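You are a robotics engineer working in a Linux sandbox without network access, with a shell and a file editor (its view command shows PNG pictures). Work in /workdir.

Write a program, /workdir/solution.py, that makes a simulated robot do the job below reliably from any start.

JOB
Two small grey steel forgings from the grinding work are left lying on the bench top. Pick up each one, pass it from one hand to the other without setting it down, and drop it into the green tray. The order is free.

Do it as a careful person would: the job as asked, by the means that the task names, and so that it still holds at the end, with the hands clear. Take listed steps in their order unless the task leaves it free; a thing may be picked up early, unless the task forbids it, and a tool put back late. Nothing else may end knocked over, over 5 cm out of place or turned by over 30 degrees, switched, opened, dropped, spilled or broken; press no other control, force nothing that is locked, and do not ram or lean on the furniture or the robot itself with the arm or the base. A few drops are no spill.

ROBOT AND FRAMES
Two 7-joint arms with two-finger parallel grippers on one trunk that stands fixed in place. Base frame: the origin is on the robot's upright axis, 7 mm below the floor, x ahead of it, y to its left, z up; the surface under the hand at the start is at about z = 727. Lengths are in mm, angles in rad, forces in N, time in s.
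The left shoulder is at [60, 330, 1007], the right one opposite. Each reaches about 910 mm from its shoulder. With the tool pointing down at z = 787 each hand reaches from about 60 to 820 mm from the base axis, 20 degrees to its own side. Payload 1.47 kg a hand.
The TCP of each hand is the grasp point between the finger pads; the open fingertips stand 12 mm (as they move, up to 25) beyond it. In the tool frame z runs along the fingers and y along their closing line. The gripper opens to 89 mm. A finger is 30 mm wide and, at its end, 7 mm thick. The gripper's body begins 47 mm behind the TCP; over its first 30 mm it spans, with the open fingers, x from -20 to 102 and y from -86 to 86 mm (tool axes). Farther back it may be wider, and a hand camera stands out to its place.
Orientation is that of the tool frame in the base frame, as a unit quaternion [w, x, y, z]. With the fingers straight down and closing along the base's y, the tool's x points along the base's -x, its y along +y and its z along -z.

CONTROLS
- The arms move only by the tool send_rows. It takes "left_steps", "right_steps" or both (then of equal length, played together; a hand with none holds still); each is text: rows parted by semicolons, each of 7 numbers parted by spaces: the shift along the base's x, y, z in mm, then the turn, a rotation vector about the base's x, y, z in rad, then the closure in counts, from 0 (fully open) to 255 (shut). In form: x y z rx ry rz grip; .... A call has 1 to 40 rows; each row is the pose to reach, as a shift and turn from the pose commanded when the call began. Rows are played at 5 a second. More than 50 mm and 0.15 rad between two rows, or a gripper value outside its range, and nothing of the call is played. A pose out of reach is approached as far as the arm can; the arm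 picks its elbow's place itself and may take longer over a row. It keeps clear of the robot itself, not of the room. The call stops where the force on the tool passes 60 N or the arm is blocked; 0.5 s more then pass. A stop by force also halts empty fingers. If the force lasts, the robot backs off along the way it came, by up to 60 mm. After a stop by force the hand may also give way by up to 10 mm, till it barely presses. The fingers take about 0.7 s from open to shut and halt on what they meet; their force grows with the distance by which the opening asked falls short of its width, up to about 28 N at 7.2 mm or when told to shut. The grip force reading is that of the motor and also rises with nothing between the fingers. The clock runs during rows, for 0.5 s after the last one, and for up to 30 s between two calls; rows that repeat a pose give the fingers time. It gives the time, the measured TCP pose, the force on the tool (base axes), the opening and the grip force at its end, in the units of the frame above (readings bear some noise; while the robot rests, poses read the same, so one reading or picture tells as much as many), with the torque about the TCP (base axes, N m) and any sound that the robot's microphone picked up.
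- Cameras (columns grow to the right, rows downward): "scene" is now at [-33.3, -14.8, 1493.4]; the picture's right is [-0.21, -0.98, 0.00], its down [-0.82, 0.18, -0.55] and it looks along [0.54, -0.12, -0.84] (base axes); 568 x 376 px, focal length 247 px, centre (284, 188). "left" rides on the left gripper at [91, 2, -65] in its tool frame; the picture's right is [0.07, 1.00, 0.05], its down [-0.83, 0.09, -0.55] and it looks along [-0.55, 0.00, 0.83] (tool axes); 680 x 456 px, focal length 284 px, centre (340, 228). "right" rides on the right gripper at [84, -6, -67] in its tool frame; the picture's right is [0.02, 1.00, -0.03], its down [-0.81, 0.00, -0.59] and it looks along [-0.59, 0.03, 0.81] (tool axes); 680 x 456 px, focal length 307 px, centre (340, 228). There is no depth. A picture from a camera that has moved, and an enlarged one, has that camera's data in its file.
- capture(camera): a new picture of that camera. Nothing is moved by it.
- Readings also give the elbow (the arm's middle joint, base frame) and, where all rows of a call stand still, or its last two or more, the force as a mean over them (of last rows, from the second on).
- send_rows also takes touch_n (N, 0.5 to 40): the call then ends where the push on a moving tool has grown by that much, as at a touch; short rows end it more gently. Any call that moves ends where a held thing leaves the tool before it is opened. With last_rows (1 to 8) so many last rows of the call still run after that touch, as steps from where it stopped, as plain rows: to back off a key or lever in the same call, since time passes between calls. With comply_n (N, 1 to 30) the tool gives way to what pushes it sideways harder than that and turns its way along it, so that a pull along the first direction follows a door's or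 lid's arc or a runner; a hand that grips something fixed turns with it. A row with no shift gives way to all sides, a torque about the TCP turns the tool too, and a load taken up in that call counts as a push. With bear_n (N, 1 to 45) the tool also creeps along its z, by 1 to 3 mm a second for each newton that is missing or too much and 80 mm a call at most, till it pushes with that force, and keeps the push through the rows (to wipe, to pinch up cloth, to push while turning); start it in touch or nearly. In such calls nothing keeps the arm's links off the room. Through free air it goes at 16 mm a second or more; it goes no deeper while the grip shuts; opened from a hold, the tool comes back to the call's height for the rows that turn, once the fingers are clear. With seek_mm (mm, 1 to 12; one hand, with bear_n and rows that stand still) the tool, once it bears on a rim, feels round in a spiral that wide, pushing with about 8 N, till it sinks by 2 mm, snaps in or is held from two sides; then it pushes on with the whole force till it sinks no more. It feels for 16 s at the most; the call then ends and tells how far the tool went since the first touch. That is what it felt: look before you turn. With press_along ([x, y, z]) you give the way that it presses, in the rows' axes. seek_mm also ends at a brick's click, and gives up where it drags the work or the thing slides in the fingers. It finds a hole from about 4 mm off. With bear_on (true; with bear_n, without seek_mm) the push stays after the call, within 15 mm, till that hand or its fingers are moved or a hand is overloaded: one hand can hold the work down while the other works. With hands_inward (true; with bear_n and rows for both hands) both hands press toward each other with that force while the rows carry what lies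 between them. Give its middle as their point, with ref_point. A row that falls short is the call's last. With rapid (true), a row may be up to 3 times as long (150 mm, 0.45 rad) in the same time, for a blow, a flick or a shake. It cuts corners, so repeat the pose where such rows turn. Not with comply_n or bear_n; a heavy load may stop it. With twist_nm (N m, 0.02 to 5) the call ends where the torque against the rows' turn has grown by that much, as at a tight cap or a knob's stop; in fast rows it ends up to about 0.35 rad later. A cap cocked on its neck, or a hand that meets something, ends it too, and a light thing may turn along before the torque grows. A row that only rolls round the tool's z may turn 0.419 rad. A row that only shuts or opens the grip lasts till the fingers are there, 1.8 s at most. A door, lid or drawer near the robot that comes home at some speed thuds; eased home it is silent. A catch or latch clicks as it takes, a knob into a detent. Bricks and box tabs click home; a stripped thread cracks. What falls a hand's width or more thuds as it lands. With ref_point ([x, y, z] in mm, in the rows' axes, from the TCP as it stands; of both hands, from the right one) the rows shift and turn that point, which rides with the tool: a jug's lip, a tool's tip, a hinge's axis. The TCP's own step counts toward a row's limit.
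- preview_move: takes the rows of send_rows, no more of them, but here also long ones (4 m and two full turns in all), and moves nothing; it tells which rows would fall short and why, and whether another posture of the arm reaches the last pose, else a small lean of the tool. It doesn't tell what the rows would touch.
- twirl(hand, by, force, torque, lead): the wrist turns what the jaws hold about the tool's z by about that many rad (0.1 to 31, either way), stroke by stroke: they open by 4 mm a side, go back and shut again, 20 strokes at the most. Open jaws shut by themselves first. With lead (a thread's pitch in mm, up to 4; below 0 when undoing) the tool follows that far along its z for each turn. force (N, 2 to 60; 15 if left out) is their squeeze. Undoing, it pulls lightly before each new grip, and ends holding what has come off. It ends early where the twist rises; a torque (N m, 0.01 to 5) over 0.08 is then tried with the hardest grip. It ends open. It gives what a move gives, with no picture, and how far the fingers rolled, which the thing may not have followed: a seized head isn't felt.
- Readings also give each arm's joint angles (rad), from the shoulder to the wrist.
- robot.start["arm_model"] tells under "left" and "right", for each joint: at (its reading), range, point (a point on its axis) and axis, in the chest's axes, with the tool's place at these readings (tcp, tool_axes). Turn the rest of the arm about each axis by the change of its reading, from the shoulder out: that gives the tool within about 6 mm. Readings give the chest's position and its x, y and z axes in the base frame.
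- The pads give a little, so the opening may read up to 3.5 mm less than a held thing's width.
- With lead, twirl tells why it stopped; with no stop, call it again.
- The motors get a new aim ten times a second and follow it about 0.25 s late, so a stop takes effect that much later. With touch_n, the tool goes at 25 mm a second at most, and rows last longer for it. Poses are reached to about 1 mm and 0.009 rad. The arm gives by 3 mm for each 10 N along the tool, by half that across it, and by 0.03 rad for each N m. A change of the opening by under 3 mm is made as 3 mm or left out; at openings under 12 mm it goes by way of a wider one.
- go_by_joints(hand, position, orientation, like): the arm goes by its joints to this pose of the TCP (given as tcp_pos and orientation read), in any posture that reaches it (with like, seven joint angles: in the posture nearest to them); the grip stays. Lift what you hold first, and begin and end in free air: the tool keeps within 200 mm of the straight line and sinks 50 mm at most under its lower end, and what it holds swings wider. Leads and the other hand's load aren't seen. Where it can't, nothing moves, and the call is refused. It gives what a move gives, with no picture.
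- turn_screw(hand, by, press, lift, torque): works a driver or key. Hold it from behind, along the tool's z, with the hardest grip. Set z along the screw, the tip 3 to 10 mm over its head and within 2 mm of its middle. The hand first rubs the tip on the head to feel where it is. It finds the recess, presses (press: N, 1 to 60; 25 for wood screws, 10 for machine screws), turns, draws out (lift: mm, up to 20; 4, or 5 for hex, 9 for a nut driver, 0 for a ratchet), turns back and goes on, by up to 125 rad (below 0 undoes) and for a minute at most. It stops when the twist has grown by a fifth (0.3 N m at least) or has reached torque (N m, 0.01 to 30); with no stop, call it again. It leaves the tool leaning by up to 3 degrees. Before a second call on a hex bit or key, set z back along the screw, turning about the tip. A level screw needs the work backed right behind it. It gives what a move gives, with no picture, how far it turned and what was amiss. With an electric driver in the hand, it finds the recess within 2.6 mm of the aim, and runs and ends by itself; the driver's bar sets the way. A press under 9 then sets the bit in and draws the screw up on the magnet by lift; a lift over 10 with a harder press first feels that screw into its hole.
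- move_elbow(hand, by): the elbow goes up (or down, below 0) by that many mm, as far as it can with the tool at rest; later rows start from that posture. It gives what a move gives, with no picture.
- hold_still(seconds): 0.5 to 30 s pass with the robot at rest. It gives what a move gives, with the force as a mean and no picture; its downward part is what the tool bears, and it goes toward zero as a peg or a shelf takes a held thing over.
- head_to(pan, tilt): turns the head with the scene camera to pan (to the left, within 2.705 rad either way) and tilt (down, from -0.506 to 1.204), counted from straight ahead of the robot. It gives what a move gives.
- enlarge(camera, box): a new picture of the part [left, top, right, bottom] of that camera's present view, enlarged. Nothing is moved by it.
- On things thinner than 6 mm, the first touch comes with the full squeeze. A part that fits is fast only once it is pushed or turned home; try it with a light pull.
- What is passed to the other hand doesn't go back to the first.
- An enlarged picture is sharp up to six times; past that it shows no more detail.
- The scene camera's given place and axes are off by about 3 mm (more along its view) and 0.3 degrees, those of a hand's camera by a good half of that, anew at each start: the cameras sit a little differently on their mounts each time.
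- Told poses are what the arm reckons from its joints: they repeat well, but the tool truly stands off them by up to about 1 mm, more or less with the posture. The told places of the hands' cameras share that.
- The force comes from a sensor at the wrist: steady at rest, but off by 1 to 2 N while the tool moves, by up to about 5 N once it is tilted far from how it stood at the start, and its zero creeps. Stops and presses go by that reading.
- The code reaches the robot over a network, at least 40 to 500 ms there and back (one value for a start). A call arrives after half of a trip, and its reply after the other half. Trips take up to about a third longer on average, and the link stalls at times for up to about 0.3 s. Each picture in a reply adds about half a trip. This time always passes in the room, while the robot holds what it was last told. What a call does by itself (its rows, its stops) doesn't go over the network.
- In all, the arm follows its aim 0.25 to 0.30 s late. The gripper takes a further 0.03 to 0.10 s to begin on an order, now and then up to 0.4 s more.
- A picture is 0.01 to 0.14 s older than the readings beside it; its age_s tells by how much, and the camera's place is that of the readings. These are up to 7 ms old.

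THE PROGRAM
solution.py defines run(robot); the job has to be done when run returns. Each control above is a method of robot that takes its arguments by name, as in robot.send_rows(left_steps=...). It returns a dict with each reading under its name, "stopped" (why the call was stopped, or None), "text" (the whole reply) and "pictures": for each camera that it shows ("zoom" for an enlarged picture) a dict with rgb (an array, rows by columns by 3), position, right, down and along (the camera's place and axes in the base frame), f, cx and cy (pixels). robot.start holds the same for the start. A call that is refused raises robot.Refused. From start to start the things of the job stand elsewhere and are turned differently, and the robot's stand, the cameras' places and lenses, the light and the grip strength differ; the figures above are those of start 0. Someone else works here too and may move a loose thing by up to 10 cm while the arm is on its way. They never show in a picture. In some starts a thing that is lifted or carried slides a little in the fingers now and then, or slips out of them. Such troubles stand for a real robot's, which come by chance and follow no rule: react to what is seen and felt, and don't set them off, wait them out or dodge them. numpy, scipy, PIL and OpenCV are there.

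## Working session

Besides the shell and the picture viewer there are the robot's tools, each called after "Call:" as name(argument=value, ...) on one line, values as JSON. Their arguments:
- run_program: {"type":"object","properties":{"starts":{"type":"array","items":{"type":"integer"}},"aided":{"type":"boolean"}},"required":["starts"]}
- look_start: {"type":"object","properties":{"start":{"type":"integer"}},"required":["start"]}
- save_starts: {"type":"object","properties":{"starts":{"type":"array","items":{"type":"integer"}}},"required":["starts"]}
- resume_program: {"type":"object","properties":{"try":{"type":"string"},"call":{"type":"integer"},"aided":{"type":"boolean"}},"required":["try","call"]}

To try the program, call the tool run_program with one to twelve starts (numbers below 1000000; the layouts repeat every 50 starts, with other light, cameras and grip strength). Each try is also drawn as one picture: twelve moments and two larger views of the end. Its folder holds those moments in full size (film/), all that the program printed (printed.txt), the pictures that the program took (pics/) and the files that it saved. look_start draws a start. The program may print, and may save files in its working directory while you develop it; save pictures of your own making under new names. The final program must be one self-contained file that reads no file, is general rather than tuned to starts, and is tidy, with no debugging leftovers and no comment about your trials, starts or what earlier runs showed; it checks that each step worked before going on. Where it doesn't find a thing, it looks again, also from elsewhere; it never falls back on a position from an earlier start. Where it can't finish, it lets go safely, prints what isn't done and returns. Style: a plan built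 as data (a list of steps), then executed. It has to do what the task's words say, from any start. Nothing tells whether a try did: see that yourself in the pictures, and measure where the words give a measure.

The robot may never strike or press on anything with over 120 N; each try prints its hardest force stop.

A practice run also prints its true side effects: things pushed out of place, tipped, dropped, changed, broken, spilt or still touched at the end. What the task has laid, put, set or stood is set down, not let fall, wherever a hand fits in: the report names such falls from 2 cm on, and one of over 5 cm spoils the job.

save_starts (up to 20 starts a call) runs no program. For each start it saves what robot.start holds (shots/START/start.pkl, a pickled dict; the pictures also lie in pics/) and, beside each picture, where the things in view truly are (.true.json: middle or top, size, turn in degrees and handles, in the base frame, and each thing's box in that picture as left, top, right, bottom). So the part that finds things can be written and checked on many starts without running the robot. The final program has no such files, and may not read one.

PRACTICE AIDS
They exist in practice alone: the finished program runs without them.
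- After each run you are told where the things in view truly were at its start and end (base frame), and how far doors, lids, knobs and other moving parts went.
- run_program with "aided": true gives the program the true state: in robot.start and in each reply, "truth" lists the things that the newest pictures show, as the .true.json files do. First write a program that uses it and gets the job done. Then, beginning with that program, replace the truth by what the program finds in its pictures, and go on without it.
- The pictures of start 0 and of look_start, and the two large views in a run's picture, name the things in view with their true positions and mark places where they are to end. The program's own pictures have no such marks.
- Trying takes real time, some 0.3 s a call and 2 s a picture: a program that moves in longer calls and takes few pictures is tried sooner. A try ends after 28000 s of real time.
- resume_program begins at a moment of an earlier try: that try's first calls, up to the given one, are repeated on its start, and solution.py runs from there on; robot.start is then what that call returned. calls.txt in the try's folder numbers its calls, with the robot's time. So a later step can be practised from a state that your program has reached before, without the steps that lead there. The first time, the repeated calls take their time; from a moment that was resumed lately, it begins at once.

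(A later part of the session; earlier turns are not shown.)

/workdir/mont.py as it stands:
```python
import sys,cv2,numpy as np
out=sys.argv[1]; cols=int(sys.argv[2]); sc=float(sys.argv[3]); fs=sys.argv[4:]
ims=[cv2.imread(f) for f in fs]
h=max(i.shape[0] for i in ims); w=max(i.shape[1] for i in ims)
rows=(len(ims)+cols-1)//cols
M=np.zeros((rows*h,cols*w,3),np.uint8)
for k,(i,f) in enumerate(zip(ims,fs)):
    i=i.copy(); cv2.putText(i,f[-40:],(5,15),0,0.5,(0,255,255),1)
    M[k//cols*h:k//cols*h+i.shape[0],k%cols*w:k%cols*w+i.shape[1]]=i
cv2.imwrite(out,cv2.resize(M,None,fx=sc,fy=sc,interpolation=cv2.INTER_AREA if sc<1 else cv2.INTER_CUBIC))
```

Call:
run_program(starts=[1,2,3,4,5,6], aided=true)

```text
start 1: the program ran to its end; ended at 75 s after 49 calls; force stops 0; side effects: none; picture: runs/006_start1/film.png
truly, at the start (base frame, mm): rocker forging middle [795.0, 243.0, 732.0], turned -24.0 degrees; green tray for ground parts middle [406.0, -188.0, 739.0], turned 166.0 degrees; rocker forging middle [769.0, 134.0, 732.0], turned 15.0 degrees; flat file middle [474.0, 283.0, 732.0], turned -66.0 degrees; taped finger guard middle [497.0, 410.0, 733.0], turned 11.0 degrees; left work glove middle [630.0, 306.0, 731.0]; blackened wad of tape middle [670.0, 151.0, 733.0], turned -114.0 degrees; blue tray for rough parts middle [538.0, 28.0, 739.0], turned -126.0 degrees; spanner middle [624.0, 461.0, 728.0], turned 12.0 degrees; mobile phone middle [784.0, 344.0, 753.0], turned -101.0 degrees; taped finger guard middle [710.0, 43.0, 733.0], turned 104.0 degrees; orange tape roll middle [786.0, 368.0, 737.0], turned -84.0 degrees; taped finger guard middle [716.0, -26.0, 733.0], turned 20.0 degrees; blackened wad of tape middle [743.0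, -69.0, 734.0], turned -84.0 degrees; right bench drawer middle [403.0, 55.0, 615.0], slid to 0.0 (shut 0.0, open 280.0)
truly, at the end (base frame, mm): rocker forging middle [466.0, -203.0, 742.0], turned 121.0 degrees; green tray for ground parts middle [411.0, -189.0, 739.0], turned 165.0 degrees; rocker forging middle [411.0, -189.0, 742.0], turned 166.0 degrees; taped finger guard middle [497.0, 410.0, 733.0], turned 11.0 degrees; flat file middle [474.0, 283.0, 732.0], turned -66.0 degrees; spanner middle [624.0, 461.0, 728.0], turned 12.0 degrees; blue tray for rough parts middle [538.0, 28.0, 739.0], turned -126.0 degrees; left work glove middle [630.0, 306.0, 731.0]; right bench drawer middle [403.0, 55.0, 615.0], slid to 0.0 (shut 0.0, open 280.0); left bench drawer middle [345.0, 581.0, 615.0], slid to 0.0 (shut 0.0, open 280.0); folded lime sack middle [709.0, 603.0, 729.0], its own corners [[559.0, 659.0, 725.0], [559.0, 658.0, 727.0], [561.0, 658.0, 729.0], [562.0, 659.0, 732.0]], 26% lying open; mobile phone middle [784.0, 344.0, 753.0], turned -101.0 degrees; taped finger guard middle [716.0, -26.0, 733.0], turned 20.0 degrees; taped finger guard middle [710.0, 43.0, 733.0], turned 104.0 degrees
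truly, parts that move: right bench drawer slides from 0 (shut) to 280 (open) mm: 0 at the start, 0 to 0 on the way, 0 at the end; left bench drawer slides from 0 (shut) to 280 (open) mm: 0 at the start, 0 to 0 on the way, 0 at the end; phone side key slides from 0 (shut) to 1 (open) mm: -0 at the start, -0 to -0 on the way, -0 at the end

start 2: the program ran to its end; ended at 64 s after 49 calls; force stops 0; side effects: none; picture: runs/006_start2/film.png
truly, at the start (base frame, mm): rocker forging middle [789.0, 57.0, 726.0], turned -23.0 degrees; green tray for ground parts middle [344.0, -120.0, 733.0], turned -58.0 degrees; rocker forging middle [749.0, -26.0, 726.0], turned 7.0 degrees; flat file middle [467.0, 121.0, 726.0], turned -97.0 degrees; blue tray for rough parts middle [541.0, -158.0, 733.0], turned -97.0 degrees; taped finger guard middle [563.0, 232.0, 727.0], turned -12.0 degrees; taped finger guard middle [636.0, -146.0, 727.0], turned 68.0 degrees; left work glove middle [637.0, 165.0, 725.0]; taped finger guard middle [654.0, -198.0, 727.0], turned 36.0 degrees; spanner middle [622.0, 315.0, 722.0], turned -2.0 degrees; blackened wad of tape middle [693.0, -223.0, 728.0], turned -92.0 degrees; taped finger guard middle [708.0, -120.0, 727.0], turned -108.0 degrees; blackened wad of tape middle [659.0, 29.0, 727.0], turned -62.0 degrees
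truly, at the end (base frame, mm): rocker forging middle [312.0, -72.0, 736.0], turned -59.0 degrees; green tray for ground parts middle [341.0, -115.0, 733.0], turned -58.0 degrees; rocker forging middle [344.0, -126.0, 736.0], turned -57.0 degrees; blue tray for rough parts middle [541.0, -158.0, 733.0], turned -97.0 degrees; right bench drawer middle [376.0, -51.0, 609.0], slid to 0.0 (shut 0.0, open 280.0); taped finger guard middle [636.0, -146.0, 727.0], turned 68.0 degrees; taped finger guard middle [654.0, -198.0, 727.0], turned 36.0 degrees; taped finger guard middle [708.0, -120.0, 727.0], turned -108.0 degrees; flat file middle [467.0, 121.0, 726.0], turned -97.0 degrees; blackened wad of tape middle [659.0, 29.0, 727.0], turned -62.0 degrees; right work glove middle [732.0, -312.0, 725.0]
truly, parts that move: left bench drawer slides from 0 (shut) to 280 (open) mm: 0 at the start, 0 to 0 on the way, 0 at the end; phone side key slides from 0 (shut) to 1 (open) mm: -0 at the start, -0 to -0 on the way, -0 at the end; right bench drawer slides from 0 (shut) to 280 (open) mm: 0 at the start, 0 to 0 on the way, 0 at the end

start 3: the program ran to its end; ended at 62 s after 49 calls; force stops 0; side effects: none; picture: runs/006_start3/film.png
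truly, at the start (base frame, mm): rocker forging middle [798.0, 33.0, 732.0], turned -22.0 degrees; green tray for ground parts middle [421.0, -101.0, 739.0], turned -72.0 degrees; rocker forging middle [785.0, -60.0, 732.0], turned 14.0 degrees; flat file middle [541.0, 103.0, 733.0], turned -66.0 degrees; taped finger guard middle [558.0, 206.0, 733.0], turned -15.0 degrees; blue tray for rough parts middle [593.0, -162.0, 739.0], turned -85.0 degrees; spanner middle [630.0, 264.0, 729.0], turned 1.0 degrees; taped finger guard middle [712.0, -238.0, 733.0], turned 33.0 degrees; left work glove middle [649.0, 114.0, 731.0]; taped finger guard middle [696.0, -161.0, 733.0], turned 103.0 degrees; blackened wad of tape middle [755.0, -263.0, 734.0], turned -85.0 degrees; taped finger guard middle [774.0, -167.0, 733.0], turned -101.0 degrees; right work glove middle [804.0, -347.0, 731.0]; blackened wad of tape middle [709.0, -62.0, 733.0], turned -141.0 degrees; mobile phone middle [803.0, 149.0, 753.0], turned -102.0 degrees; folded lime sack middle [733.0, 410.0, 729.0], its own corners [[584.0, 468.0, 726.0], [584.0, 467.0, 727.0], [586.0, 467.0, 730.0], [587.0, 469.0, 732.0]], 26% lying open
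truly, at the end (base frame, mm): rocker forging middle [400.0, -43.0, 742.0], turned -71.0 degrees; green tray for ground parts middle [420.0, -98.0, 739.0], turned -72.0 degrees; rocker forging middle [447.0, -112.0, 737.0], turned -106.0 degrees; blue tray for rough parts middle [593.0, -162.0, 739.0], turned -85.0 degrees; right bench drawer middle [417.0, -133.0, 615.0], slid to 0.0 (shut 0.0, open 280.0); flat file middle [541.0, 103.0, 733.0], turned -66.0 degrees; left work glove middle [649.0, 114.0, 731.0]; taped finger guard middle [558.0, 206.0, 733.0], turned -15.0 degrees; right work glove middle [804.0, -347.0, 731.0]
truly, parts that move: red stop button on the bench box slides from 0 (shut) to 4 (open) mm: -0 at the start, -0 to -0 on the way, -0 at the end; left bench drawer slides from 0 (shut) to 280 (open) mm: 0 at the start, 0 to 0 on the way, 0 at the end; green start button on the bench box slides from 0 (shut) to 4 (open) mm: -0 at the start, -0 to -0 on the way, -0 at the end; emergency stop knob slides from 0 (shut) to 8 (open) mm: 0 at the start, 0 to 0 on the way, 0 at the end; phone side key slides from 0 (shut) to 1 (open) mm: -0 at the start, -0 to -0 on the way, -0 at the end; right bench drawer slides from 0 (shut) to 280 (open) mm: 0 at the start, 0 to 0 on the way, 0 at the end

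start 4: the program ran to its end; ended at 62 s after 49 calls; force stops 0; side effects: none; picture: runs/006_start4/film.png
truly, at the start (base frame, mm): rocker forging middle [819.0, 65.0, 732.0], turned -49.0 degrees; green tray for ground parts middle [294.0, -211.0, 739.0], turned -28.0 degrees; rocker forging middle [757.0, -29.0, 732.0], turned 2.0 degrees; blue tray for rough parts middle [531.0, -108.0, 739.0], turned -94.0 degrees; taped finger guard middle [644.0, -194.0, 733.0], turned 4.0 degrees; blackened wad of tape middle [686.0, -221.0, 734.0], turned -97.0 degrees; taped finger guard middle [662.0, -123.0, 733.0], turned 81.0 degrees; flat file middle [516.0, 140.0, 733.0], turned -126.0 degrees; taped finger guard middle [545.0, 281.0, 733.0], turned -28.0 degrees; right work glove middle [717.0, -314.0, 731.0]; taped finger guard middle [743.0, -163.0, 733.0], turned -46.0 degrees; left work glove middle [661.0, 169.0, 731.0]; blackened wad of tape middle [694.0, -10.0, 733.0], turned -146.0 degrees; right bench drawer middle [383.0, -24.0, 615.0], slid to 0.0 (shut 0.0, open 280.0); spanner middle [677.0, 330.0, 729.0], turned -7.0 degrees
truly, at the end (base frame, mm): rocker forging middle [276.0, -202.0, 743.0], turned 148.0 degrees; green tray for ground parts middle [294.0, -211.0, 739.0], turned -28.0 degrees; rocker forging middle [310.0, -232.0, 742.0], turned -18.0 degrees; blue tray for rough parts middle [531.0, -108.0, 739.0], turned -94.0 degrees; taped finger guard middle [644.0, -194.0, 733.0], turned 4.0 degrees; right bench drawer middle [383.0, -24.0, 615.0], slid to 0.0 (shut 0.0, open 280.0); taped finger guard middle [662.0, -123.0, 733.0], turned 81.0 degrees
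truly, parts that move: right bench drawer slides from 0 (shut) to 280 (open) mm: 0 at the start, 0 to 0 on the way, 0 at the end; left bench drawer slides from 0 (shut) to 280 (open) mm: 0 at the start, 0 to 0 on the way, 0 at the end; phone side key slides from 0 (shut) to 1 (open) mm: -0 at the start, -0 to -0 on the way, -0 at the end

start 5: the program ran to its end; ended at 67 s after 49 calls; force stops 0; side effects: none; picture: runs/006_start5/film.png
truly, at the start (base frame, mm): rocker forging middle [777.0, 69.0, 735.0], turned -34.0 degrees; green tray for ground parts middle [361.0, -167.0, 741.0], turned -54.0 degrees; rocker forging middle [755.0, -36.0, 735.0], turned 10.0 degrees; red stop button on the bench box middle [550.0, 759.0, 788.0], slid to -0.0 (shut 0.0, open 4.0); blue tray for rough parts middle [556.0, -123.0, 741.0], turned -89.0 degrees; taped finger guard middle [671.0, -206.0, 735.0], turned 32.0 degrees; green start button on the bench box middle [603.0, 760.0, 788.0], slid to -0.0 (shut 0.0, open 4.0); blackened wad of tape middle [710.0, -236.0, 736.0], turned -89.0 degrees; taped finger guard middle [669.0, -138.0, 735.0], turned 29.0 degrees; emergency stop knob middle [668.0, 761.0, 805.0], slid to 0.0 (shut 0.0, open 8.0); right work glove middle [753.0, -323.0, 734.0]; taped finger guard middle [784.0, -195.0, 735.0], turned -29.0 degrees; blackened wad of tape middle [672.0, 10.0, 735.0], turned -116.0 degrees
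truly, at the end (base frame, mm): rocker forging middle [357.0, -142.0, 744.0], turned 128.0 degrees; green tray for ground parts middle [361.0, -167.0, 741.0], turned -54.0 degrees; rocker forging middle [353.0, -194.0, 739.0], turned -44.0 degrees; blue tray for rough parts middle [556.0, -123.0, 741.0], turned -89.0 degrees; right bench drawer middle [383.0, -81.0, 617.0], slid to 0.0 (shut 0.0, open 280.0); taped finger guard middle [671.0, -206.0, 735.0], turned 32.0 degrees; taped finger guard middle [669.0, -138.0, 735.0], turned 29.0 degrees; blackened wad of tape middle [672.0, 10.0, 735.0], turned -116.0 degrees; flat file middle [450.0, 128.0, 735.0], turned -124.0 degrees
truly, parts that move: red stop button on the bench box slides from 0 (shut) to 4 (open) mm: -0 at the start, -0 to -0 on the way, -0 at the end; green start button on the bench box slides from 0 (shut) to 4 (open) mm: -0 at the start, -0 to -0 on the way, -0 at the end; emergency stop knob slides from 0 (shut) to 8 (open) mm: 0 at the start, 0 to 0 on the way, 0 at the end; left bench drawer slides from 0 (shut) to 280 (open) mm: 0 at the start, 0 to 0 on the way, 0 at the end; phone side key slides from 0 (shut) to 1 (open) mm: -0 at the start, -0 to -0 on the way, -0 at the end; right bench drawer slides from 0 (shut) to 280 (open) mm: 0 at the start, 0 to 0 on the way, 0 at the end

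start 6: the program crashed; ended at 13 s after 9 calls; force stops 0; side effects: none; picture: runs/006_start6/film.png
truly, at the start (base frame, mm): rocker forging middle [788.0, 72.0, 731.0], turned -54.0 degrees; green tray for ground parts middle [318.0, -251.0, 738.0], turned -114.0 degrees; rocker forging middle [756.0, -20.0, 731.0], turned 6.0 degrees; blue tray for rough parts middle [505.0, -112.0, 738.0], turned -70.0 degrees; taped finger guard middle [650.0, -176.0, 732.0], turned 21.0 degrees; red stop button on the bench box middle [608.0, 788.0, 785.0], slid to -0.0 (shut 0.0, open 4.0); blackened wad of tape middle [696.0, -216.0, 733.0], turned -93.0 degrees; green start button on the bench box middle [661.0, 785.0, 785.0], slid to -0.0 (shut 0.0, open 4.0); taped finger guard middle [665.0, -111.0, 732.0], turned 32.0 degrees; right work glove middle [733.0, -306.0, 730.0]; emergency stop knob middle [726.0, 781.0, 801.0], slid to 0.0 (shut 0.0, open 8.0); taped finger guard middle [751.0, -148.0, 732.0], turned -120.0 degrees; blackened wad of tape middle [670.0, 1.0, 732.0], turned -38.0 degrees; right bench drawer middle [382.0, -38.0, 614.0], slid to 0.0 (shut 0.0, open 280.0); left bench drawer middle [411.0, 491.0, 614.0], slid to 0.0 (shut 0.0, open 280.0)
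truly, at the end (base frame, mm): 
truly, parts that move: red stop button on the bench box slides from 0 (shut) to 4 (open) mm: -0 at the start, -0 to -0 on the way, -0 at the end; green start button on the bench box slides from 0 (shut) to 4 (open) mm: -0 at the start, -0 to -0 on the way, -0 at the end; emergency stop knob slides from 0 (shut) to 8 (open) mm: 0 at the start, 0 to 0 on the way, 0 at the end; right bench drawer slides from 0 (shut) to 280 (open) mm: 0 at the start, 0 to 0 on the way, 0 at the end; left bench drawer slides from 0 (shut) to 280 (open) mm: 0 at the start, 0 to 0 on the way, 0 at the end
Traceback (most recent call last):
  File "solution.py", line 98, in run
    f=min([t for t in r['truth'] if 'forging' in t['name']],key=lambda t:np.linalg.norm(t['centre']-c)); print('moved by',f['centre']-c,f); c=np.array(f['centre'])
ValueError: min() iterable argument is empty
```

```bash
cd /workdir; ls runs/006_start1 runs/006_start6; cat runs/006_start6/log.txt; for s in 1 2; do echo == $s; grep -v '^       T' runs/006_start$s/log.txt | cut -c1-170; done
```

```text
runs/006_start1:
calls.txt
film
film.png
log.txt
pics
printed.txt
solution.py
truth0.json

runs/006_start6:
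calls.txt
film
film.png
log.txt
pics
printed.txt
solution.py
truth0.json
12.8 look left [ 0.3 -0.2  0.4] 0.006  w 88.8 88.8 F [-0.1, 0.0, -0.2] [0.5, 0.2, 0.3] []
12.8 look right [-0.2 -0.3 -0.2] 0.004  w 88.8 88.8 F [-0.1, 0.0, -0.2] [0.5, 0.2, 0.3] []
       T []
== 1
14.0 look left [1.  0.1 0.1] 0.003  w 88.7 88.7 F [0.5, 0.4, 0.9] [0.5, 0.1, -0.4] []
14.0 look right [-0.1  0.3  0.2] 0.002  w 88.7 88.7 F [0.5, 0.4, 0.9] [0.5, 0.1, -0.4] []
moved by [0. 0. 0.] {'name': 'rocker forging', 'centre': [795.0, 243.0, 732.0], 'size': [53.0, 26.0, 15.0], 'yaw': -24.0, 'tilt': 7, 'foot_top_z': [721.0, 743.0]}
tilt 0.15626879865572693
16.4 above left [-0.5 -0.4 -0.5] 0.003  w 45.2 88.7 F [-0.6, 0.0, 1.0] [0.1, 0.2, -0.3] []
       in left [-12.5  -0.6  36.3] -24.0 7
18.3 down left [ 0.4 -0.1  0. ] 0.002  w 45.2 88.7 F [0.1, -0.1, 0.4] [0.4, -0.2, -0.3] []
       in left [-10.5   0.1  19.5] -24.0 7
19.7 close left [ 0.2 -0.1 -0.4] 0.002  w 26.1 88.7 F [0.0, -0.1, 0.2] [0.2, 0.0, -0.4] []
       in left [-10.2  -0.   19.1] -24.0 7
21.8 lift left [-0.1 -0.4 -1.8] 0.002  w 26.1 88.7 F [-0.3, -0.2, -0.6] [0.2, 0.1, -0.4] []
       in left [-9.6  0.5 18.8] -24.0 7
27.0 meet left [-0.2 -0.1 -0.4] 0.004  w 26.1 54.8 F [0.2, 0.5, -0.4] [-0.9, -1.5, 0.8] []
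27.0 meet right [0.4 0.  0.1] 0.002  w 26.1 54.8 F [0.2, 0.5, -0.4] [-0.9, -1.5, 0.8] []
       in left [-9.6  0.3 19.6] 91.0 61
29.9 approach right [ 0.1  0.1 -0.2] 0.002  w 26.1 54.8 F [0.2, 0.6, -0.5] [-1.2, -1.5, 1.3] []
       in left [-9.6  0.3 19.7] 91.0 61
       in right [-0.   5.8 33.5] 91.0 61
31.3 closeB right [ 0.4 -0.9 -0.3] 0.009  w 26.1 13.3 F [0.3, 3.0, 0.5] [-0.8, -4.1, 1.1] []
       in left [-9.3  0.2 19.5] 90.0 56
       in right [-0.3  4.  34.9] 90.0 56
32.7 openA left [ 0.   0.1 -0.1] 0.003  w 55.1 11.3 F [0.1, 0.6, 0.4] [-1.0, -1.5, 1.1] []
       in left [-9.5  0.1 14.3] 90.0 44
       in right [ 0.3  0.2 33.5] 90.0 44
34.0 backA left [-0.2 -0.2 -0.4] 0.004  w 55.1 11.3 F [0.4, 0.1, -0.1] [-1.0, -1.6, 1.3] []
       in right [ 0.3  0.1 33.6] 90.0 44
37.5 totray left [-0.3 -0.4 -0.2] 0.007  w 88.7 11.3 F [-0.4, -0.9, 0.8] [0.3, -0.2, 0.2] []
37.5 totray right [ 0.5 -0.8 -0.3] 0.004  w 88.7 11.3 F [-0.4, -0.9, 0.8] [0.3, -0.2, 0.2] []
       in right [-0.1  0.4 34.7] 55.0 89
39.4 lower right [ 0.3  0.2 -0.3] 0.006  w 88.7 11.3 F [0.0, -0.3, 0.5] [0.0, -0.1, 0.2] []
       in right [ 0.1  0.4 33.7] 52.0 89
40.8 release right [ 0.   0.2 -0.3] 0.006  w 88.7 40.0 F [0.1, -0.4, 0.4] [-0.1, 0.0, 0.3] []
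42.2 up right [-0.6 -0.4 -0.5] 0.006  w 88.7 40.0 F [0.4, -0.4, 0.4] [-0.2, -0.1, -0.2] []
46.6 look left [-0.2  1.1  0.3] 0.007  w 88.7 88.7 F [0.0, 0.4, 0.7] [0.3, 0.1, 0.0] []
46.6 look right [-0.2  0.3 -0.5] 0.005  w 88.7 88.7 F [0.0, 0.4, 0.7] [0.3, 0.1, 0.0] []
moved by [0. 0. 0.] {'name': 'rocker forging', 'centre': [769.0, 134.0, 732.0], 'size': [53.0, 26.0, 15.0], 'yaw': 15.0, 'tilt': 7, 'foot_top_z': [721.0, 743.0]}
tilt 0.1535248551214242
50.0 above left [0.4 0.3 0.2] 0.004  w 45.2 88.7 F [0.3, -0.3, 0.5] [0.2, 0.2, -0.4] []
       in left [-13.7   0.2  36.8] 15.0 7
51.8 down left [ 0.2 -0.5  0.2] 0.005  w 45.2 88.7 F [-0.1, -0.4, 0.8] [0.4, 0.2, -0.1] []
       in left [-10.2  -0.5  19.6] 15.0 7
53.0 close left [-0.2  0.2 -0. ] 0.004  w 26.1 88.7 F [-0.3, -0.7, 0.9] [0.3, 0.2, -0.4] []
       in left [-10.    0.2  19.5] 15.0 7
55.2 lift left [-0.5  0.1 -0.8] 0.005  w 26.1 88.7 F [0.1, -0.7, -0.3] [0.1, 0.2, -0.3] []
       in left [-10.6  -0.   19.6] 15.0 7
59.6 meet left [ 0.   0.1 -0.5] 0.006  w 26.1 54.8 F [-0.2, 0.5, -0.1] [-1.1, -1.5, 0.9] []
59.6 meet right [ 0.1 -0.1 -0.2] 0.003  w 26.1 54.8 F [-0.2, 0.5, -0.1] [-1.1, -1.5, 0.9] []
       in left [-10.4   0.1  18.9] 90.0 61
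62.4 approach right [-0.3  0.4 -0.4] 0.002  w 26.1 54.8 F [-0.1, 0.8, -0.2] [-1.2, -1.3, 1.1] []
       in left [-10.4   0.   19. ] 90.0 61
       in right [ 0.3  5.2 32.5] 90.0 61
63.9 closeB right [-0.2 -1.  -0.3] 0.01  w 26.1 12.8 F [0.4, 2.8, 1.1] [-1.0, -3.9, 1.0] []
       in left [-10.1  -0.3  19.1] 90.0 55
       in right [ 0.   3.2 34.3] 90.0 55
65.3 openA left [ 0.4  0.2 -0. ] 0.003  w 55.1 11.3 F [0.3, 0.5, 0.5] [-1.0, -1.4, 1.3] []
       in left [-9.4 -0.4 14.4] 90.0 44
       in right [-0.1  0.1 33.4] 90.0 44
66.5 backA left [-0.3  0.3  0. ] 0.004  w 55.1 11.3 F [0.0, 0.0, 0.6] [-0.8, -1.4, 0.9] []
       in right [-0.1  0.2 33.5] 90.0 44
70.1 totray left [0.3 0.1 0.3] 0.003  w 88.7 11.3 F [-0.1, -0.6, 1.5] [0.0, -0.1, 0.3] []
70.1 totray right [-0.3 -0.3 -0.4] 0.005  w 88.7 11.3 F [-0.1, -0.6, 1.5] [0.0, -0.1, 0.3] []
       in right [ 0.8 -0.5 33.6] 54.0 89
71.9 lower right [-0.6 -0.5 -0.4] 0.006  w 88.7 11.3 F [0.3, -0.5, 0.3] [0.1, -0.1, -0.1] []
       in right [ 0.3  0.5 33.6] 53.0 89
73.3 release right [-0.3 -0.4 -0.2] 0.006  w 88.7 40.0 F [0.1, -0.7, 0.3] [-0.1, -0.1, 0.2] []
74.8 up right [-0.6 -0.1  0. ] 0.003  w 88.7 40.0 F [-0.1, -0.8, 0.4] [-0.1, -0.3, 0.3] []
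== 2
12.4 look left [-0.7 -0.1 -0.1] 0.004  w 88.7 88.7 F [0.1, -0.8, -0.8] [0.1, 0.0, 0.1] []
12.4 look right [ 0.2  0.2 -0.1] 0.004  w 88.7 88.7 F [0.1, -0.8, -0.8] [0.1, 0.0, 0.1] []
moved by [0. 0. 0.] {'name': 'rocker forging', 'centre': [789.0, 57.0, 726.0], 'size': [53.0, 26.0, 15.0], 'yaw': -23.0, 'tilt': 7, 'foot_top_z': [715.0, 737.0]}
tilt 0.2950538951191146
14.6 above left [0.4 1.1 0.3] 0.003  w 45.3 88.7 F [0.6, -0.3, -0.2] [-0.1, -0.1, -0.2] []
       in left [-15.7   1.3  36.9] -23.0 7
16.9 down left [-0.2 -0.2  0.2] 0.003  w 45.3 88.7 F [0.4, -0.4, -0.5] [-0.1, 0.1, -0.1] []
       in left [-10.1  -0.2  20.2] -23.0 7
18.1 close left [-0.2 -0.2  0.2] 0.003  w 26.0 88.7 F [0.0, -0.6, -0.5] [-0.2, 0.1, -0.1] []
       in left [-10.1  -0.2  20.2] -23.0 7
19.5 lift left [0.3 0.3 0.2] 0.003  w 26.0 88.7 F [0.2, -0.1, -0.9] [-0.1, 0.1, -0.2] []
       in left [-10.4   0.5  20.2] -23.0 7
23.8 meet left [-0.1  0.4  0.1] 0.006  w 26.0 54.9 F [0.0, 0.7, -1.4] [-0.2, 0.6, -0.1] []
23.8 meet right [-0.1  0.6 -0. ] 0.002  w 26.0 54.9 F [0.0, 0.7, -1.4] [-0.2, 0.6, -0.1] []
       in left [-10.2   0.2  20.1] 89.0 69
25.6 approach right [ 0.4 -0.3 -0.4] 0.002  w 26.0 54.9 F [-0.1, 0.2, -1.4] [-0.2, 0.4, -0.5] []
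       in left [-10.1  -0.1  19.9] 89.0 69
       in right [-0.4  7.2 33. ] 89.0 69
26.9 closeB right [ 0.8 -3.5 -1.8] 0.012  w 26.0 11.2 F [-1.1, 5.9, 0.4] [0.9, -5.1, -0.3] []
       in left [-10.9   0.1  20.3] 90.0 47
       in right [ 0.1  1.5 34.9] 90.0 47
28.2 openA left [-0.4 -0.   0.7] 0.004  w 55.2 11.2 F [-0.6, 0.6, -0.5] [0.1, 0.3, -0.3] []
       in left [-7.4  0.4 13.8] 90.0 47
       in right [ 0.1  0.9 34.6] 90.0 47
29.5 backA left [-0.4 -0.6  0. ] 0.004  w 55.2 11.2 F [-0.2, 0.6, -0.7] [0.2, 0.3, -0.6] []
       in right [ 0.1  0.9 34.7] 90.0 47
33.9 totray left [0.2 0.3 0. ] 0.005  w 88.7 11.2 F [0.8, -0.6, -0.5] [0.0, 0.4, 0.1] []
33.9 totray right [-0.8  3.5  1.8] 0.01  w 88.7 11.2 F [0.8, -0.6, -0.5] [0.0, 0.4, 0.1] []
       in right [ 0.7  0.  34.8] 7.0 91
35.4 lower right [ 0.  -0.6 -0.4] 0.007  w 88.7 11.2 F [0.4, -0.1, -0.2] [-0.2, 0.0, 0.0] []
       in right [ 0.4  0.2 35.6] 34.0 91
36.4 release right [-0.2  0.6 -0.4] 0.007  w 88.7 40.0 F [0.5, -0.1, -0.3] [-0.2, 0.2, 0.0] []
37.6 up right [-0.7 -0.3 -0.2] 0.007  w 88.7 40.0 F [0.3, -0.2, -0.4] [-0.2, -0.3, 0.0] []
41.6 look right [-0.1  0.5 -0.3] 0.006  w 88.7 88.7 F [0.3, 0.0, -0.4] [0.3, 0.1, -0.8] []
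41.6 look left [ 0.2  0.1 -0.1] 0.003  w 88.7 88.7 F [0.3, 0.0, -0.4] [0.3, 0.1, -0.8] []
moved by [0. 0. 0.] {'name': 'rocker forging', 'centre': [749.0, -26.0, 726.0], 'size': [53.0, 26.0, 15.0], 'yaw': 7.0, 'tilt': 7, 'foot_top_z': [715.0, 737.0]}
tilt 0.20685738149323563
43.6 above right [ 0.3 -0.1 -0.2] 0.004  w 88.7 45.9 F [0.4, -0.2, -0.4] [-0.1, 0.4, -0.5] []
       in right [-14.2  -0.1  36.6] 7.0 7
45.0 down right [ 0.  -0.2 -0.9] 0.004  w 88.7 45.9 F [0.2, -0.2, -0.4] [-0.1, 0.2, -0.2] []
       in right [-9.9 -0.2 18.9] 7.0 7
46.3 close right [ 0.2 -0.2 -0.4] 0.005  w 88.7 26.0 F [0.2, 0.1, -0.4] [-0.2, 0.1, 0.0] []
       in right [-9.4  0.9 19.5] 7.0 7
47.7 lift right [ 0.   0.6 -0.1] 0.005  w 88.7 26.0 F [0.6, 0.1, -0.3] [0.0, 0.3, -0.9] []
       in right [-10.    0.6  18.6] 7.0 7
51.6 meet right [-0.5  0.1 -0.4] 0.002  w 54.9 26.0 F [0.0, 0.2, -0.8] [-0.1, 0.8, -1.5] []
51.6 meet left [-0.3 -0.8 -0.2] 0.003  w 54.9 26.0 F [0.0, 0.2, -0.8] [-0.1, 0.8, -1.5] []
       in right [-8.8  0.5 19.1] -90.0 64
53.6 approach left [0.4 0.1 0.5] 0.002  w 54.9 26.0 F [-0.3, 0.6, -0.5] [0.0, 0.6, -1.4] []
       in left [-1.4 -6.4 34.8] -90.0 64
       in right [-8.9  0.9 19. ] -90.0 64
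54.8 closeB left [ 0.2  1.4 -0.6] 0.008  w 12.7 26.0 F [0.0, 3.4, -0.5] [-0.3, -2.2, -0.4] []
       in left [-1.2 -3.7 35.7] -90.0 56
       in right [-9.   1.3 19.1] -90.0 56
56.1 openA right [0.1 0.4 0. ] 0.004  w 11.2 55.2 F [-0.3, 0.2, -0.9] [-0.2, 0.7, -0.5] []
       in left [-1.1 -0.  36.3] -89.0 45
       in right [-6.2  1.1 12.8] -89.0 45
57.1 backA right [-0.6 -0.1  0.2] 0.004  w 11.2 55.2 F [0.0, 0.0, -0.8] [0.0, 0.3, -0.3] []
       in left [-1.1 -0.  36.3] -89.0 45
60.6 totray right [0.2 0.3 0.1] 0.004  w 11.2 88.7 F [0.4, 0.3, -0.5] [0.2, 0.4, -0.2] []
60.6 totray left [ 0.4 -0.  -0.4] 0.003  w 11.2 88.7 F [0.4, 0.3, -0.5] [0.2, 0.4, -0.2] []
       in left [-0.7  0.9 35.6] -74.0 90
62.0 lower left [0.4 0.1 0. ] 0.006  w 11.2 88.7 F [0.1, 0.0, -0.1] [-0.1, 0.2, 0.1] []
       in left [-0.9 -0.4 36. ] -74.0 90
63.0 release left [0.5 0.1 0.2] 0.006  w 40.0 88.7 F [0.3, 0.1, -0.3] [-0.2, 0.3, -0.3] []
64.3 up left [-0.2  0.6  0. ] 0.006  w 40.0 88.7 F [0.2, 0.3, -0.9] [0.0, 0.3, -0.1] []
```

View /workdir/runs/006_start6/film.png

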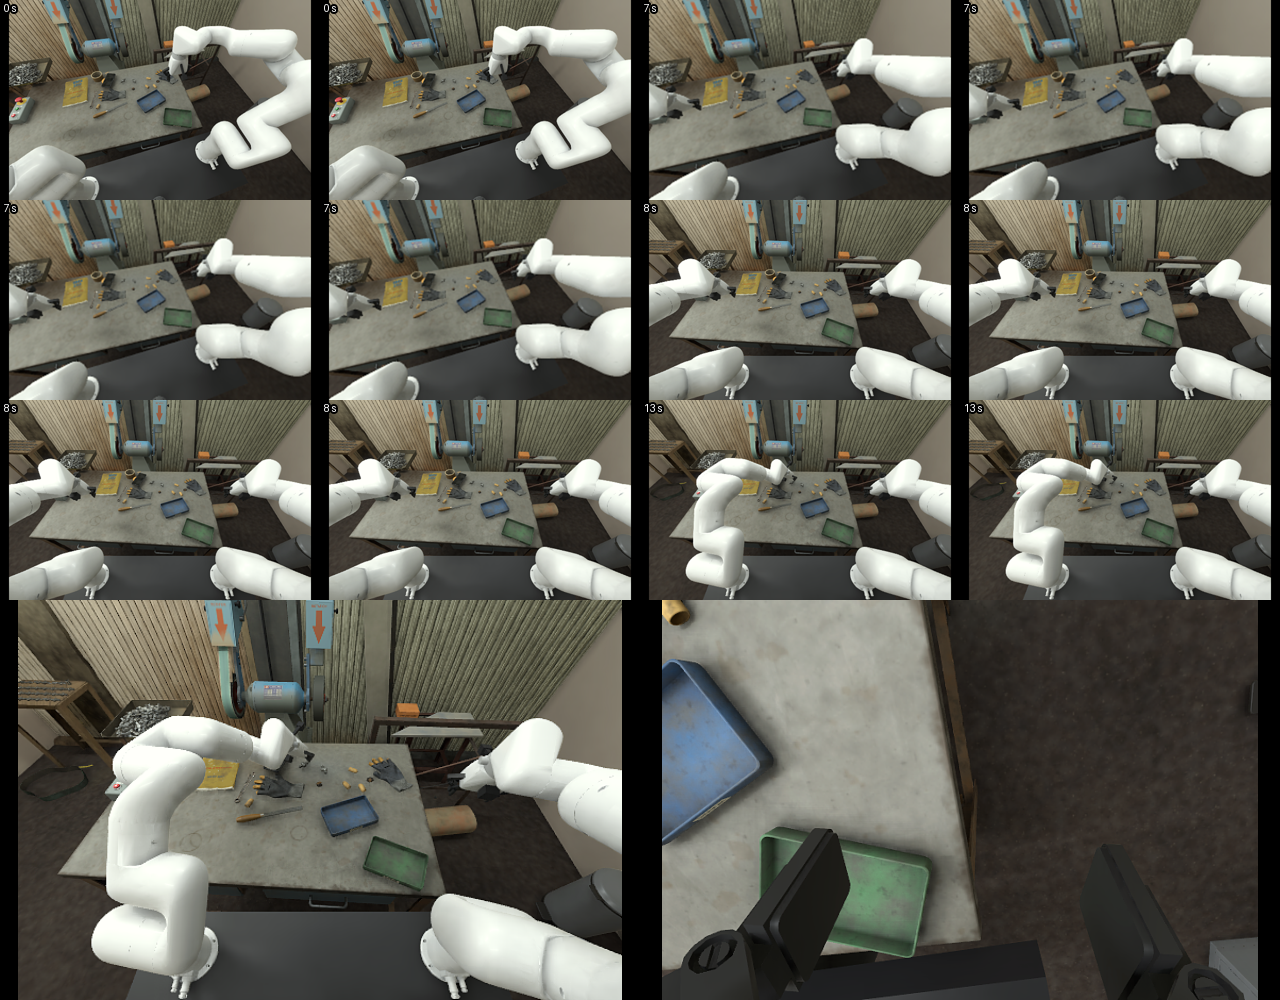

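```bash
cd /workdir && for s in 1 2 3 4 5; do echo == $s; grep -A1 -E ' (lower|release|up) ' runs/006_start$s/log.txt | cut -c1-200; done; for s in 3 4 5; do echo == $s; grep -v '^       T' runs/006_start$s/log.txt | awk '/^ +in/{printf "%s\n",last " " $0; next}{last=$1" "$2" "$3}'; done
```

```text
== 1
39.4 lower right [ 0.3  0.2 -0.3] 0.006  w 88.7 11.3 F [0.0, -0.3, 0.5] [0.0, -0.1, 0.2] []
       T [('rocke', [450.0, -199.0, 762.0], 52.0, 89), ('green', [406.0, -188.0, 739.0], 166.0, 0)]
--
40.8 release right [ 0.   0.2 -0.3] 0.006  w 88.7 40.0 F [0.1, -0.4, 0.4] [-0.1, 0.0, 0.3] []
       T [('rocke', [466.0, -203.0, 742.0], 121.0, 90), ('green', [410.0, -189.0, 739.0], 165.0, 0)]
42.2 up right [-0.6 -0.4 -0.5] 0.006  w 88.7 40.0 F [0.4, -0.4, 0.4] [-0.2, -0.1, -0.2] []
       T [('rocke', [466.0, -203.0, 742.0], 121.0, 90), ('green', [410.0, -189.0, 739.0], 165.0, 0)]
--
71.9 lower right [-0.6 -0.5 -0.4] 0.006  w 88.7 11.3 F [0.3, -0.5, 0.3] [0.1, -0.1, -0.1] []
       T [('rocke', [466.0, -203.0, 742.0], 121.0, 90), ('green', [410.0, -189.0, 739.0], 165.0, 0), ('rocke', [362.0, -178.0, 762.0], 53.0, 89)]
--
73.3 release right [-0.3 -0.4 -0.2] 0.006  w 88.7 40.0 F [0.1, -0.7, 0.3] [-0.1, -0.1, 0.2] []
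       T [('rocke', [466.0, -203.0, 742.0], 121.0, 90), ('green', [411.0, -189.0, 739.0], 165.0, 0), ('rocke', [411.0, -189.0, 742.0], 166.0, 90)]
74.8 up right [-0.6 -0.1  0. ] 0.003  w 88.7 40.0 F [-0.1, -0.8, 0.4] [-0.1, -0.3, 0.3] []
       T [('rocke', [466.0, -203.0, 742.0], 121.0, 90), ('green', [411.0, -189.0, 739.0], 165.0, 0), ('rocke', [411.0, -189.0, 742.0], 166.0, 90)]
== 2
35.4 lower right [ 0.  -0.6 -0.4] 0.007  w 88.7 11.2 F [0.4, -0.1, -0.2] [-0.2, 0.0, 0.0] []
       T [('rocke', [320.0, -82.0, 754.0], 34.0, 91), ('green', [344.0, -120.0, 733.0], -58.0, 0), ('rocke', [749.0, -26.0, 726.0], 7.0, 7)]
--
36.4 release right [-0.2  0.6 -0.4] 0.007  w 88.7 40.0 F [0.5, -0.1, -0.3] [-0.2, 0.2, 0.0] []
       T [('rocke', [312.0, -72.0, 736.0], -59.0, 90), ('green', [341.0, -115.0, 733.0], -58.0, 0), ('rocke', [749.0, -26.0, 726.0], 7.0, 7)]
37.6 up right [-0.7 -0.3 -0.2] 0.007  w 88.7 40.0 F [0.3, -0.2, -0.4] [-0.2, -0.3, 0.0] []
       T [('rocke', [312.0, -72.0, 736.0], -59.0, 90), ('green', [341.0, -115.0, 733.0], -58.0, 0), ('rocke', [749.0, -26.0, 726.0], 7.0, 7)]
--
62.0 lower left [0.4 0.1 0. ] 0.006  w 11.2 88.7 F [0.1, 0.0, -0.1] [-0.1, 0.2, 0.1] []
       T [('green', [341.0, -115.0, 733.0], -58.0, 0), ('rocke', [368.0, -157.0, 754.0], -74.0, 90)]
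--
63.0 release left [0.5 0.1 0.2] 0.006  w 40.0 88.7 F [0.3, 0.1, -0.3] [-0.2, 0.3, -0.3] []
       T [('green', [341.0, -115.0, 733.0], -58.0, 0), ('rocke', [344.0, -126.0, 736.0], -57.0, 90)]
64.3 up left [-0.2  0.6  0. ] 0.006  w 40.0 88.7 F [0.2, 0.3, -0.9] [0.0, 0.3, -0.1] []
       T [('green', [341.0, -115.0, 733.0], -58.0, 0), ('rocke', [344.0, -126.0, 736.0], -57.0, 90)]
== 3
32.8 lower right [-0.5 -0.4 -1. ] 0.002  w 88.8 11.2 F [-0.3, 0.1, -1.0] [0.0, -0.1, 0.0] []
       T [('rocke', [406.0, -59.0, 756.0], 169.0, 89), ('green', [421.0, -101.0, 739.0], -72.0, 0), ('rocke', [785.0, -60.0, 732.0], 14.0, 7)]
--
34.0 release right [-0.7 -0.5  0.3] 0.002  w 88.8 40.3 F [-0.3, 0.0, -1.1] [-0.1, -0.2, -0.1] []
       T [('rocke', [400.0, -43.0, 742.0], -71.0, 90), ('green', [420.0, -98.0, 739.0], -72.0, 0), ('rocke', [785.0, -60.0, 732.0], 14.0, 7)]
35.2 up right [-0.6 -0.3  0.1] 0.003  w 88.8 40.3 F [-0.4, -0.1, -1.1] [0.1, -0.2, 0.2] []
       T [('rocke', [400.0, -43.0, 742.0], -71.0, 90), ('green', [420.0, -98.0, 739.0], -72.0, 0), ('rocke', [785.0, -60.0, 732.0], 14.0, 7)]
--
58.4 lower left [-0.4  0.   0.3] 0.005  w 11.2 88.8 F [-0.2, -0.2, -0.2] [-0.1, -0.5, 0.5] []
       T [('rocke', [400.0, -43.0, 742.0], -71.0, 90), ('green', [420.0, -98.0, 739.0], -72.0, 0), ('rocke', [435.0, -144.0, 759.0], -93.0, 90)]
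--
59.7 release left [-0.5  0.4  0. ] 0.001  w 40.3 88.8 F [-0.2, -0.2, 0.0] [-0.2, -0.5, 0.4] []
       T [('rocke', [400.0, -43.0, 742.0], -71.0, 90), ('green', [420.0, -98.0, 739.0], -72.0, 0), ('rocke', [447.0, -112.0, 737.0], -106.0, 4)]
61.7 up left [-0.1 -0.2 -0.7] 0.001  w 40.3 88.8 F [-0.2, 0.1, -0.2] [-0.2, -0.5, 0.6] []
       T [('rocke', [400.0, -43.0, 742.0], -71.0, 90), ('green', [420.0, -98.0, 739.0], -72.0, 0), ('rocke', [447.0, -112.0, 737.0], -106.0, 4)]
== 4
33.3 lower right [-0.5  3.2  0.6] 0.012  w 88.8 11.2 F [0.2, 0.3, -1.0] [0.5, -0.1, 1.0] []
       T [('rocke', [255.0, -186.0, 756.0], 104.0, 89), ('green', [294.0, -211.0, 739.0], -28.0, 0), ('rocke', [757.0, -29.0, 732.0], 2.0, 7)]
--
34.5 release right [-0.2 -0.1  0. ] 0.002  w 88.8 40.4 F [0.1, 0.2, -1.1] [0.2, -0.1, 0.1] []
       T [('rocke', [276.0, -202.0, 743.0], 148.0, 78), ('green', [294.0, -211.0, 739.0], -28.0, 0), ('rocke', [757.0, -29.0, 732.0], 2.0, 7)]
35.7 up right [-0.3 -0.6  0.4] 0.006  w 88.8 40.4 F [0.1, -0.1, -1.0] [0.1, 0.1, 0.0] []
       T [('rocke', [276.0, -202.0, 743.0], 148.0, 78), ('green', [294.0, -211.0, 739.0], -28.0, 0), ('rocke', [757.0, -29.0, 732.0], 2.0, 7)]
--
59.7 lower left [ 0.  -3.   1.5] 0.006  w 11.2 88.8 F [-0.1, -0.1, -0.4] [0.0, 0.0, 0.0] []
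       T [('rocke', [276.0, -202.0, 743.0], 148.0, 78), ('green', [294.0, -211.0, 739.0], -28.0, 0), ('rocke', [334.0, -233.0, 761.0], -48.0, 89)]
--
60.9 release left [ 0.  -0.4 -0.6] 0.002  w 40.0 88.8 F [-0.2, -0.1, -0.3] [0.0, 0.0, 0.1] []
       T [('rocke', [276.0, -202.0, 743.0], 148.0, 78), ('green', [294.0, -211.0, 739.0], -28.0, 0), ('rocke', [310.0, -232.0, 742.0], -18.0, 90)]
62.3 up left [0.  0.  0.2] 0.007  w 40.0 88.8 F [0.2, -0.1, -0.6] [0.0, 0.1, 0.0] []
       T [('rocke', [276.0, -202.0, 743.0], 148.0, 78), ('green', [294.0, -211.0, 739.0], -28.0, 0), ('rocke', [310.0, -232.0, 742.0], -18.0, 90)]
== 5
37.1 lower right [0.3 0.3 0.3] 0.002  w 88.8 11.3 F [0.1, -0.2, 0.9] [-0.2, 0.0, -0.2] []
       T [('rocke', [335.0, -131.0, 763.0], 0.0, 89), ('green', [361.0, -167.0, 741.0], -54.0, 0), ('rocke', [755.0, -36.0, 735.0], 10.0, 7)]
--
38.5 release right [-0.9 -0.1 -0.4] 0.002  w 88.8 40.0 F [-0.1, -0.1, 1.1] [-0.3, 0.0, -0.2] []
       T [('rocke', [362.0, -154.0, 746.0], 123.0, 77), ('green', [361.0, -167.0, 741.0], -54.0, 0), ('rocke', [755.0, -36.0, 735.0], 10.0, 7)]
39.8 up right [-0.4  0.3 -0.4] 0.003  w 88.8 40.0 F [-0.2, -0.3, 1.0] [-0.4, 0.0, -0.3] []
       T [('rocke', [362.0, -154.0, 746.0], 124.0, 78), ('green', [361.0, -167.0, 741.0], -54.0, 0), ('rocke', [755.0, -36.0, 735.0], 10.0, 7)]
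--
64.7 lower left [ 0.2 -0.3  0. ] 0.005  w 11.3 88.8 F [-0.4, -0.4, -0.3] [0.0, -0.2, -0.1] []
       T [('rocke', [362.0, -154.0, 746.0], 124.0, 78), ('green', [361.0, -167.0, 741.0], -54.0, 0), ('rocke', [386.0, -203.0, 763.0], -70.0, 89)]
--
65.8 release left [-0.1  0.2 -0.5] 0.003  w 40.0 88.8 F [-0.2, -0.4, 0.0] [0.1, 0.0, -0.1] []
       T [('rocke', [357.0, -142.0, 744.0], 128.0, 90), ('green', [361.0, -167.0, 741.0], -54.0, 0), ('rocke', [353.0, -194.0, 739.0], -44.0, 173)]
67.1 up left [-0.3  1.3 -0.2] 0.003  w 40.0 88.8 F [0.1, -0.4, 0.0] [-0.2, 0.0, 0.1] []
       T [('rocke', [357.0, -142.0, 744.0], 128.0, 90), ('green', [361.0, -167.0, 741.0], -54.0, 0), ('rocke', [353.0, -194.0, 739.0], -44.0, 173)]
== 3
13.8 above left        in left [-17.7   0.6  38.2] -22.0 7
15.1 down left        in left [-10.7  -0.1  20.6] -22.0 7
16.4 close left        in left [-9.7 -0.1 19.2] -22.0 7
17.6 lift left        in left [-10.3  -0.6  19.7] -22.0 7
22.0 meet right        in left [-9.3  0.1 19.7] 91.0 73
23.8 approach right        in left [-10.   -0.1  20. ] 91.0 73
23.8 approach right        in right [-0.6  8.6 32.4] 91.0 73
25.0 closeB right        in left [-10.4   0.   19.9] 90.0 68
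25.0 closeB right        in right [ 0.   7.3 33.6] 90.0 68
26.3 openA left        in left [-4.  0. 11.] 89.0 44
26.3 openA left        in right [ 0.2 -0.4 38.6] 89.0 44
27.3 backA left        in right [ 0.2 -0.5 38.7] 89.0 44
31.4 totray right        in right [-0.1 -0.7 38.6] 171.0 89
32.8 lower right        in right [-0.2 -0.7 39. ] 169.0 89
40.3 above right        in right [-14.5  -0.4  36. ] 14.0 7
41.7 down right        in right [-10.7  -0.4  20.3] 14.0 7
42.9 close right        in right [-10.1   0.6  18.4] 14.0 7
44.2 lift right        in right [-11.    0.2  19. ] 14.0 7
48.4 meet left        in right [-10.1  -0.2  19. ] -90.0 68
50.2 approach left        in left [-0.2 -6.6 33.6] -89.0 68
50.2 approach left        in right [-10.2  -0.1  18.8] -89.0 68
51.4 closeB left        in left [ 0.1 -5.7 33.9] -89.0 64
51.4 closeB left        in right [-10.8   0.1  19. ] -89.0 64
52.6 openA right        in left [ 0.2 -0.6 37.7] -90.0 44
52.6 openA right        in right [-5.6  0.1 13.2] -90.0 44
53.7 backA right        in left [ 0.  -0.5 37.8] -90.0 45
57.1 totray left        in left [-0.4  0.2 38.2] -105.0 90
58.4 lower left        in left [ 0.6 -0.5 37.3] -93.0 90
== 4
14.1 above left        in left [-18.9   1.1  37.4] -49.0 7
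15.5 down left        in left [-10.    0.5  20.6] -49.0 7
16.5 close left        in left [-10.   -0.3  20.3] -49.0 7
17.9 lift left        in left [-10.2  -0.4  19.9] -49.0 7
23.0 meet right        in left [-8.6  0.7 19.8] 89.0 78
24.9 approach right        in left [-8.6  0.6 19.8] 89.0 78
24.9 approach right        in right [ 0.7 10.5 33.9] 89.0 78
26.1 closeB right        in left [-9.5  0.9 19.2] 91.0 62
26.1 closeB right        in right [ 1.2  5.3 38.3] 91.0 62
27.3 openA left        in left [-1.   1.1  9.5] 91.0 44
27.3 openA left        in right [ 1.2 -0.9 41.9] 91.0 44
28.3 backA left        in right [ 1.3 -0.9 41.9] 91.0 44
31.9 totray right        in right [ 1.1 -0.3 41.3] 86.0 88
33.3 lower right        in right [ 0.9 -0.7 40.6] 104.0 89
41.1 above right        in right [-13.6  -0.3  36.3] 2.0 7
42.5 down right        in right [-9.3 -0.1 19.9] 2.0 7
43.5 close right        in right [-9.5 -0.2 20. ] 2.0 7
44.9 lift right        in right [-9.4 -0.6 19.3] 2.0 7
48.9 meet left        in right [-9.2 -0.3 20.2] -89.0 66
50.7 approach left        in left [ 0.4 -7.  34.5] -89.0 66
50.7 approach left        in right [-9.  -0.1 20.2] -89.0 66
51.9 closeB left        in left [ 0.7 -1.2 36.4] -90.0 48
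51.9 closeB left        in right [-9.2 -0.2 19.7] -90.0 48
53.6 openA right        in left [ 0.5 -1.1 35.7] -90.0 47
53.6 openA right        in right [-8.2  0.8 16.5] -90.0 47
54.7 backA right        in left [ 0.4 -0.9 35.4] -90.0 47
58.3 totray left        in left [ 1.  -1.2 36.6] -47.0 89
59.7 lower left        in left [ 0.5 -1.3 36.4] -48.0 89
== 5
16.3 above left        in left [-15.    0.   36.9] -34.0 7
18.6 down left        in left [-9.7 -0.4 18.9] -34.0 7
19.7 close left        in left [-9.7  0.7 19. ] -34.0 7
21.2 lift left        in left [-10.4   0.3  19.4] -34.0 7
26.1 meet right        in left [-10.6  -0.8  19.7] 90.0 66
28.4 approach right        in left [-10.5  -0.   19.6] 90.0 66
28.4 approach right        in right [ 0.3  7.  33.2] 90.0 66
29.7 closeB right        in left [-11.3   0.1  20.1] 90.0 63
29.7 closeB right        in right [ 0.4  6.  33.4] 90.0 63
31.0 openA left        in left [-8.6  0.2 13.3] 89.0 44
31.0 openA left        in right [ 0.4  0.4 34.9] 89.0 44
32.1 backA left        in right [ 0.4  0.3 34.8] 89.0 44
35.6 totray right        in right [ 0.7 -0.5 35. ] -2.0 89
37.1 lower right        in right [ 0.7  0.2 35.3] 0.0 89
45.2 above right        in right [-13.6   0.1  36.1] 10.0 7
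46.8 down right        in right [-9.8 -0.  18.8] 10.0 7
48.1 close right        in right [-9.8 -0.1 18.9] 10.0 7
49.5 lift right        in right [-10.1   0.6  18.9] 10.0 7
53.6 meet left        in right [-9.8  0.6 18.6] -90.0 64
56.0 approach left        in left [-0.8 -5.3 33.3] -89.0 64
56.0 approach left        in right [-9.6  0.7 18.9] -89.0 64
57.3 closeB left        in left [ 0.5 -4.6 33.6] -89.0 63
57.3 closeB left        in right [-10.  -0.  19.] -89.0 63
58.4 openA right        in left [ 0.6  1.6 36.1] -89.0 43
58.4 openA right        in right [-6.7 -0.1 11.8] -89.0 43
59.5 backA right        in left [ 0.6  1.9 36.2] -89.0 43
63.1 totray left        in left [ 0.7  1.2 34.9] -71.0 89
64.7 lower left        in left [-0.1  1.1 35. ] -70.0 89
```

```bash
cd /workdir && ls runs/006_start1/pics/*.png | wc -l;  python3 mont.py /tmp/m.png 3 0.9 $(ls runs/006_start1/pics/*.png | tail -n +5 | head -12)
```

```text
21
```

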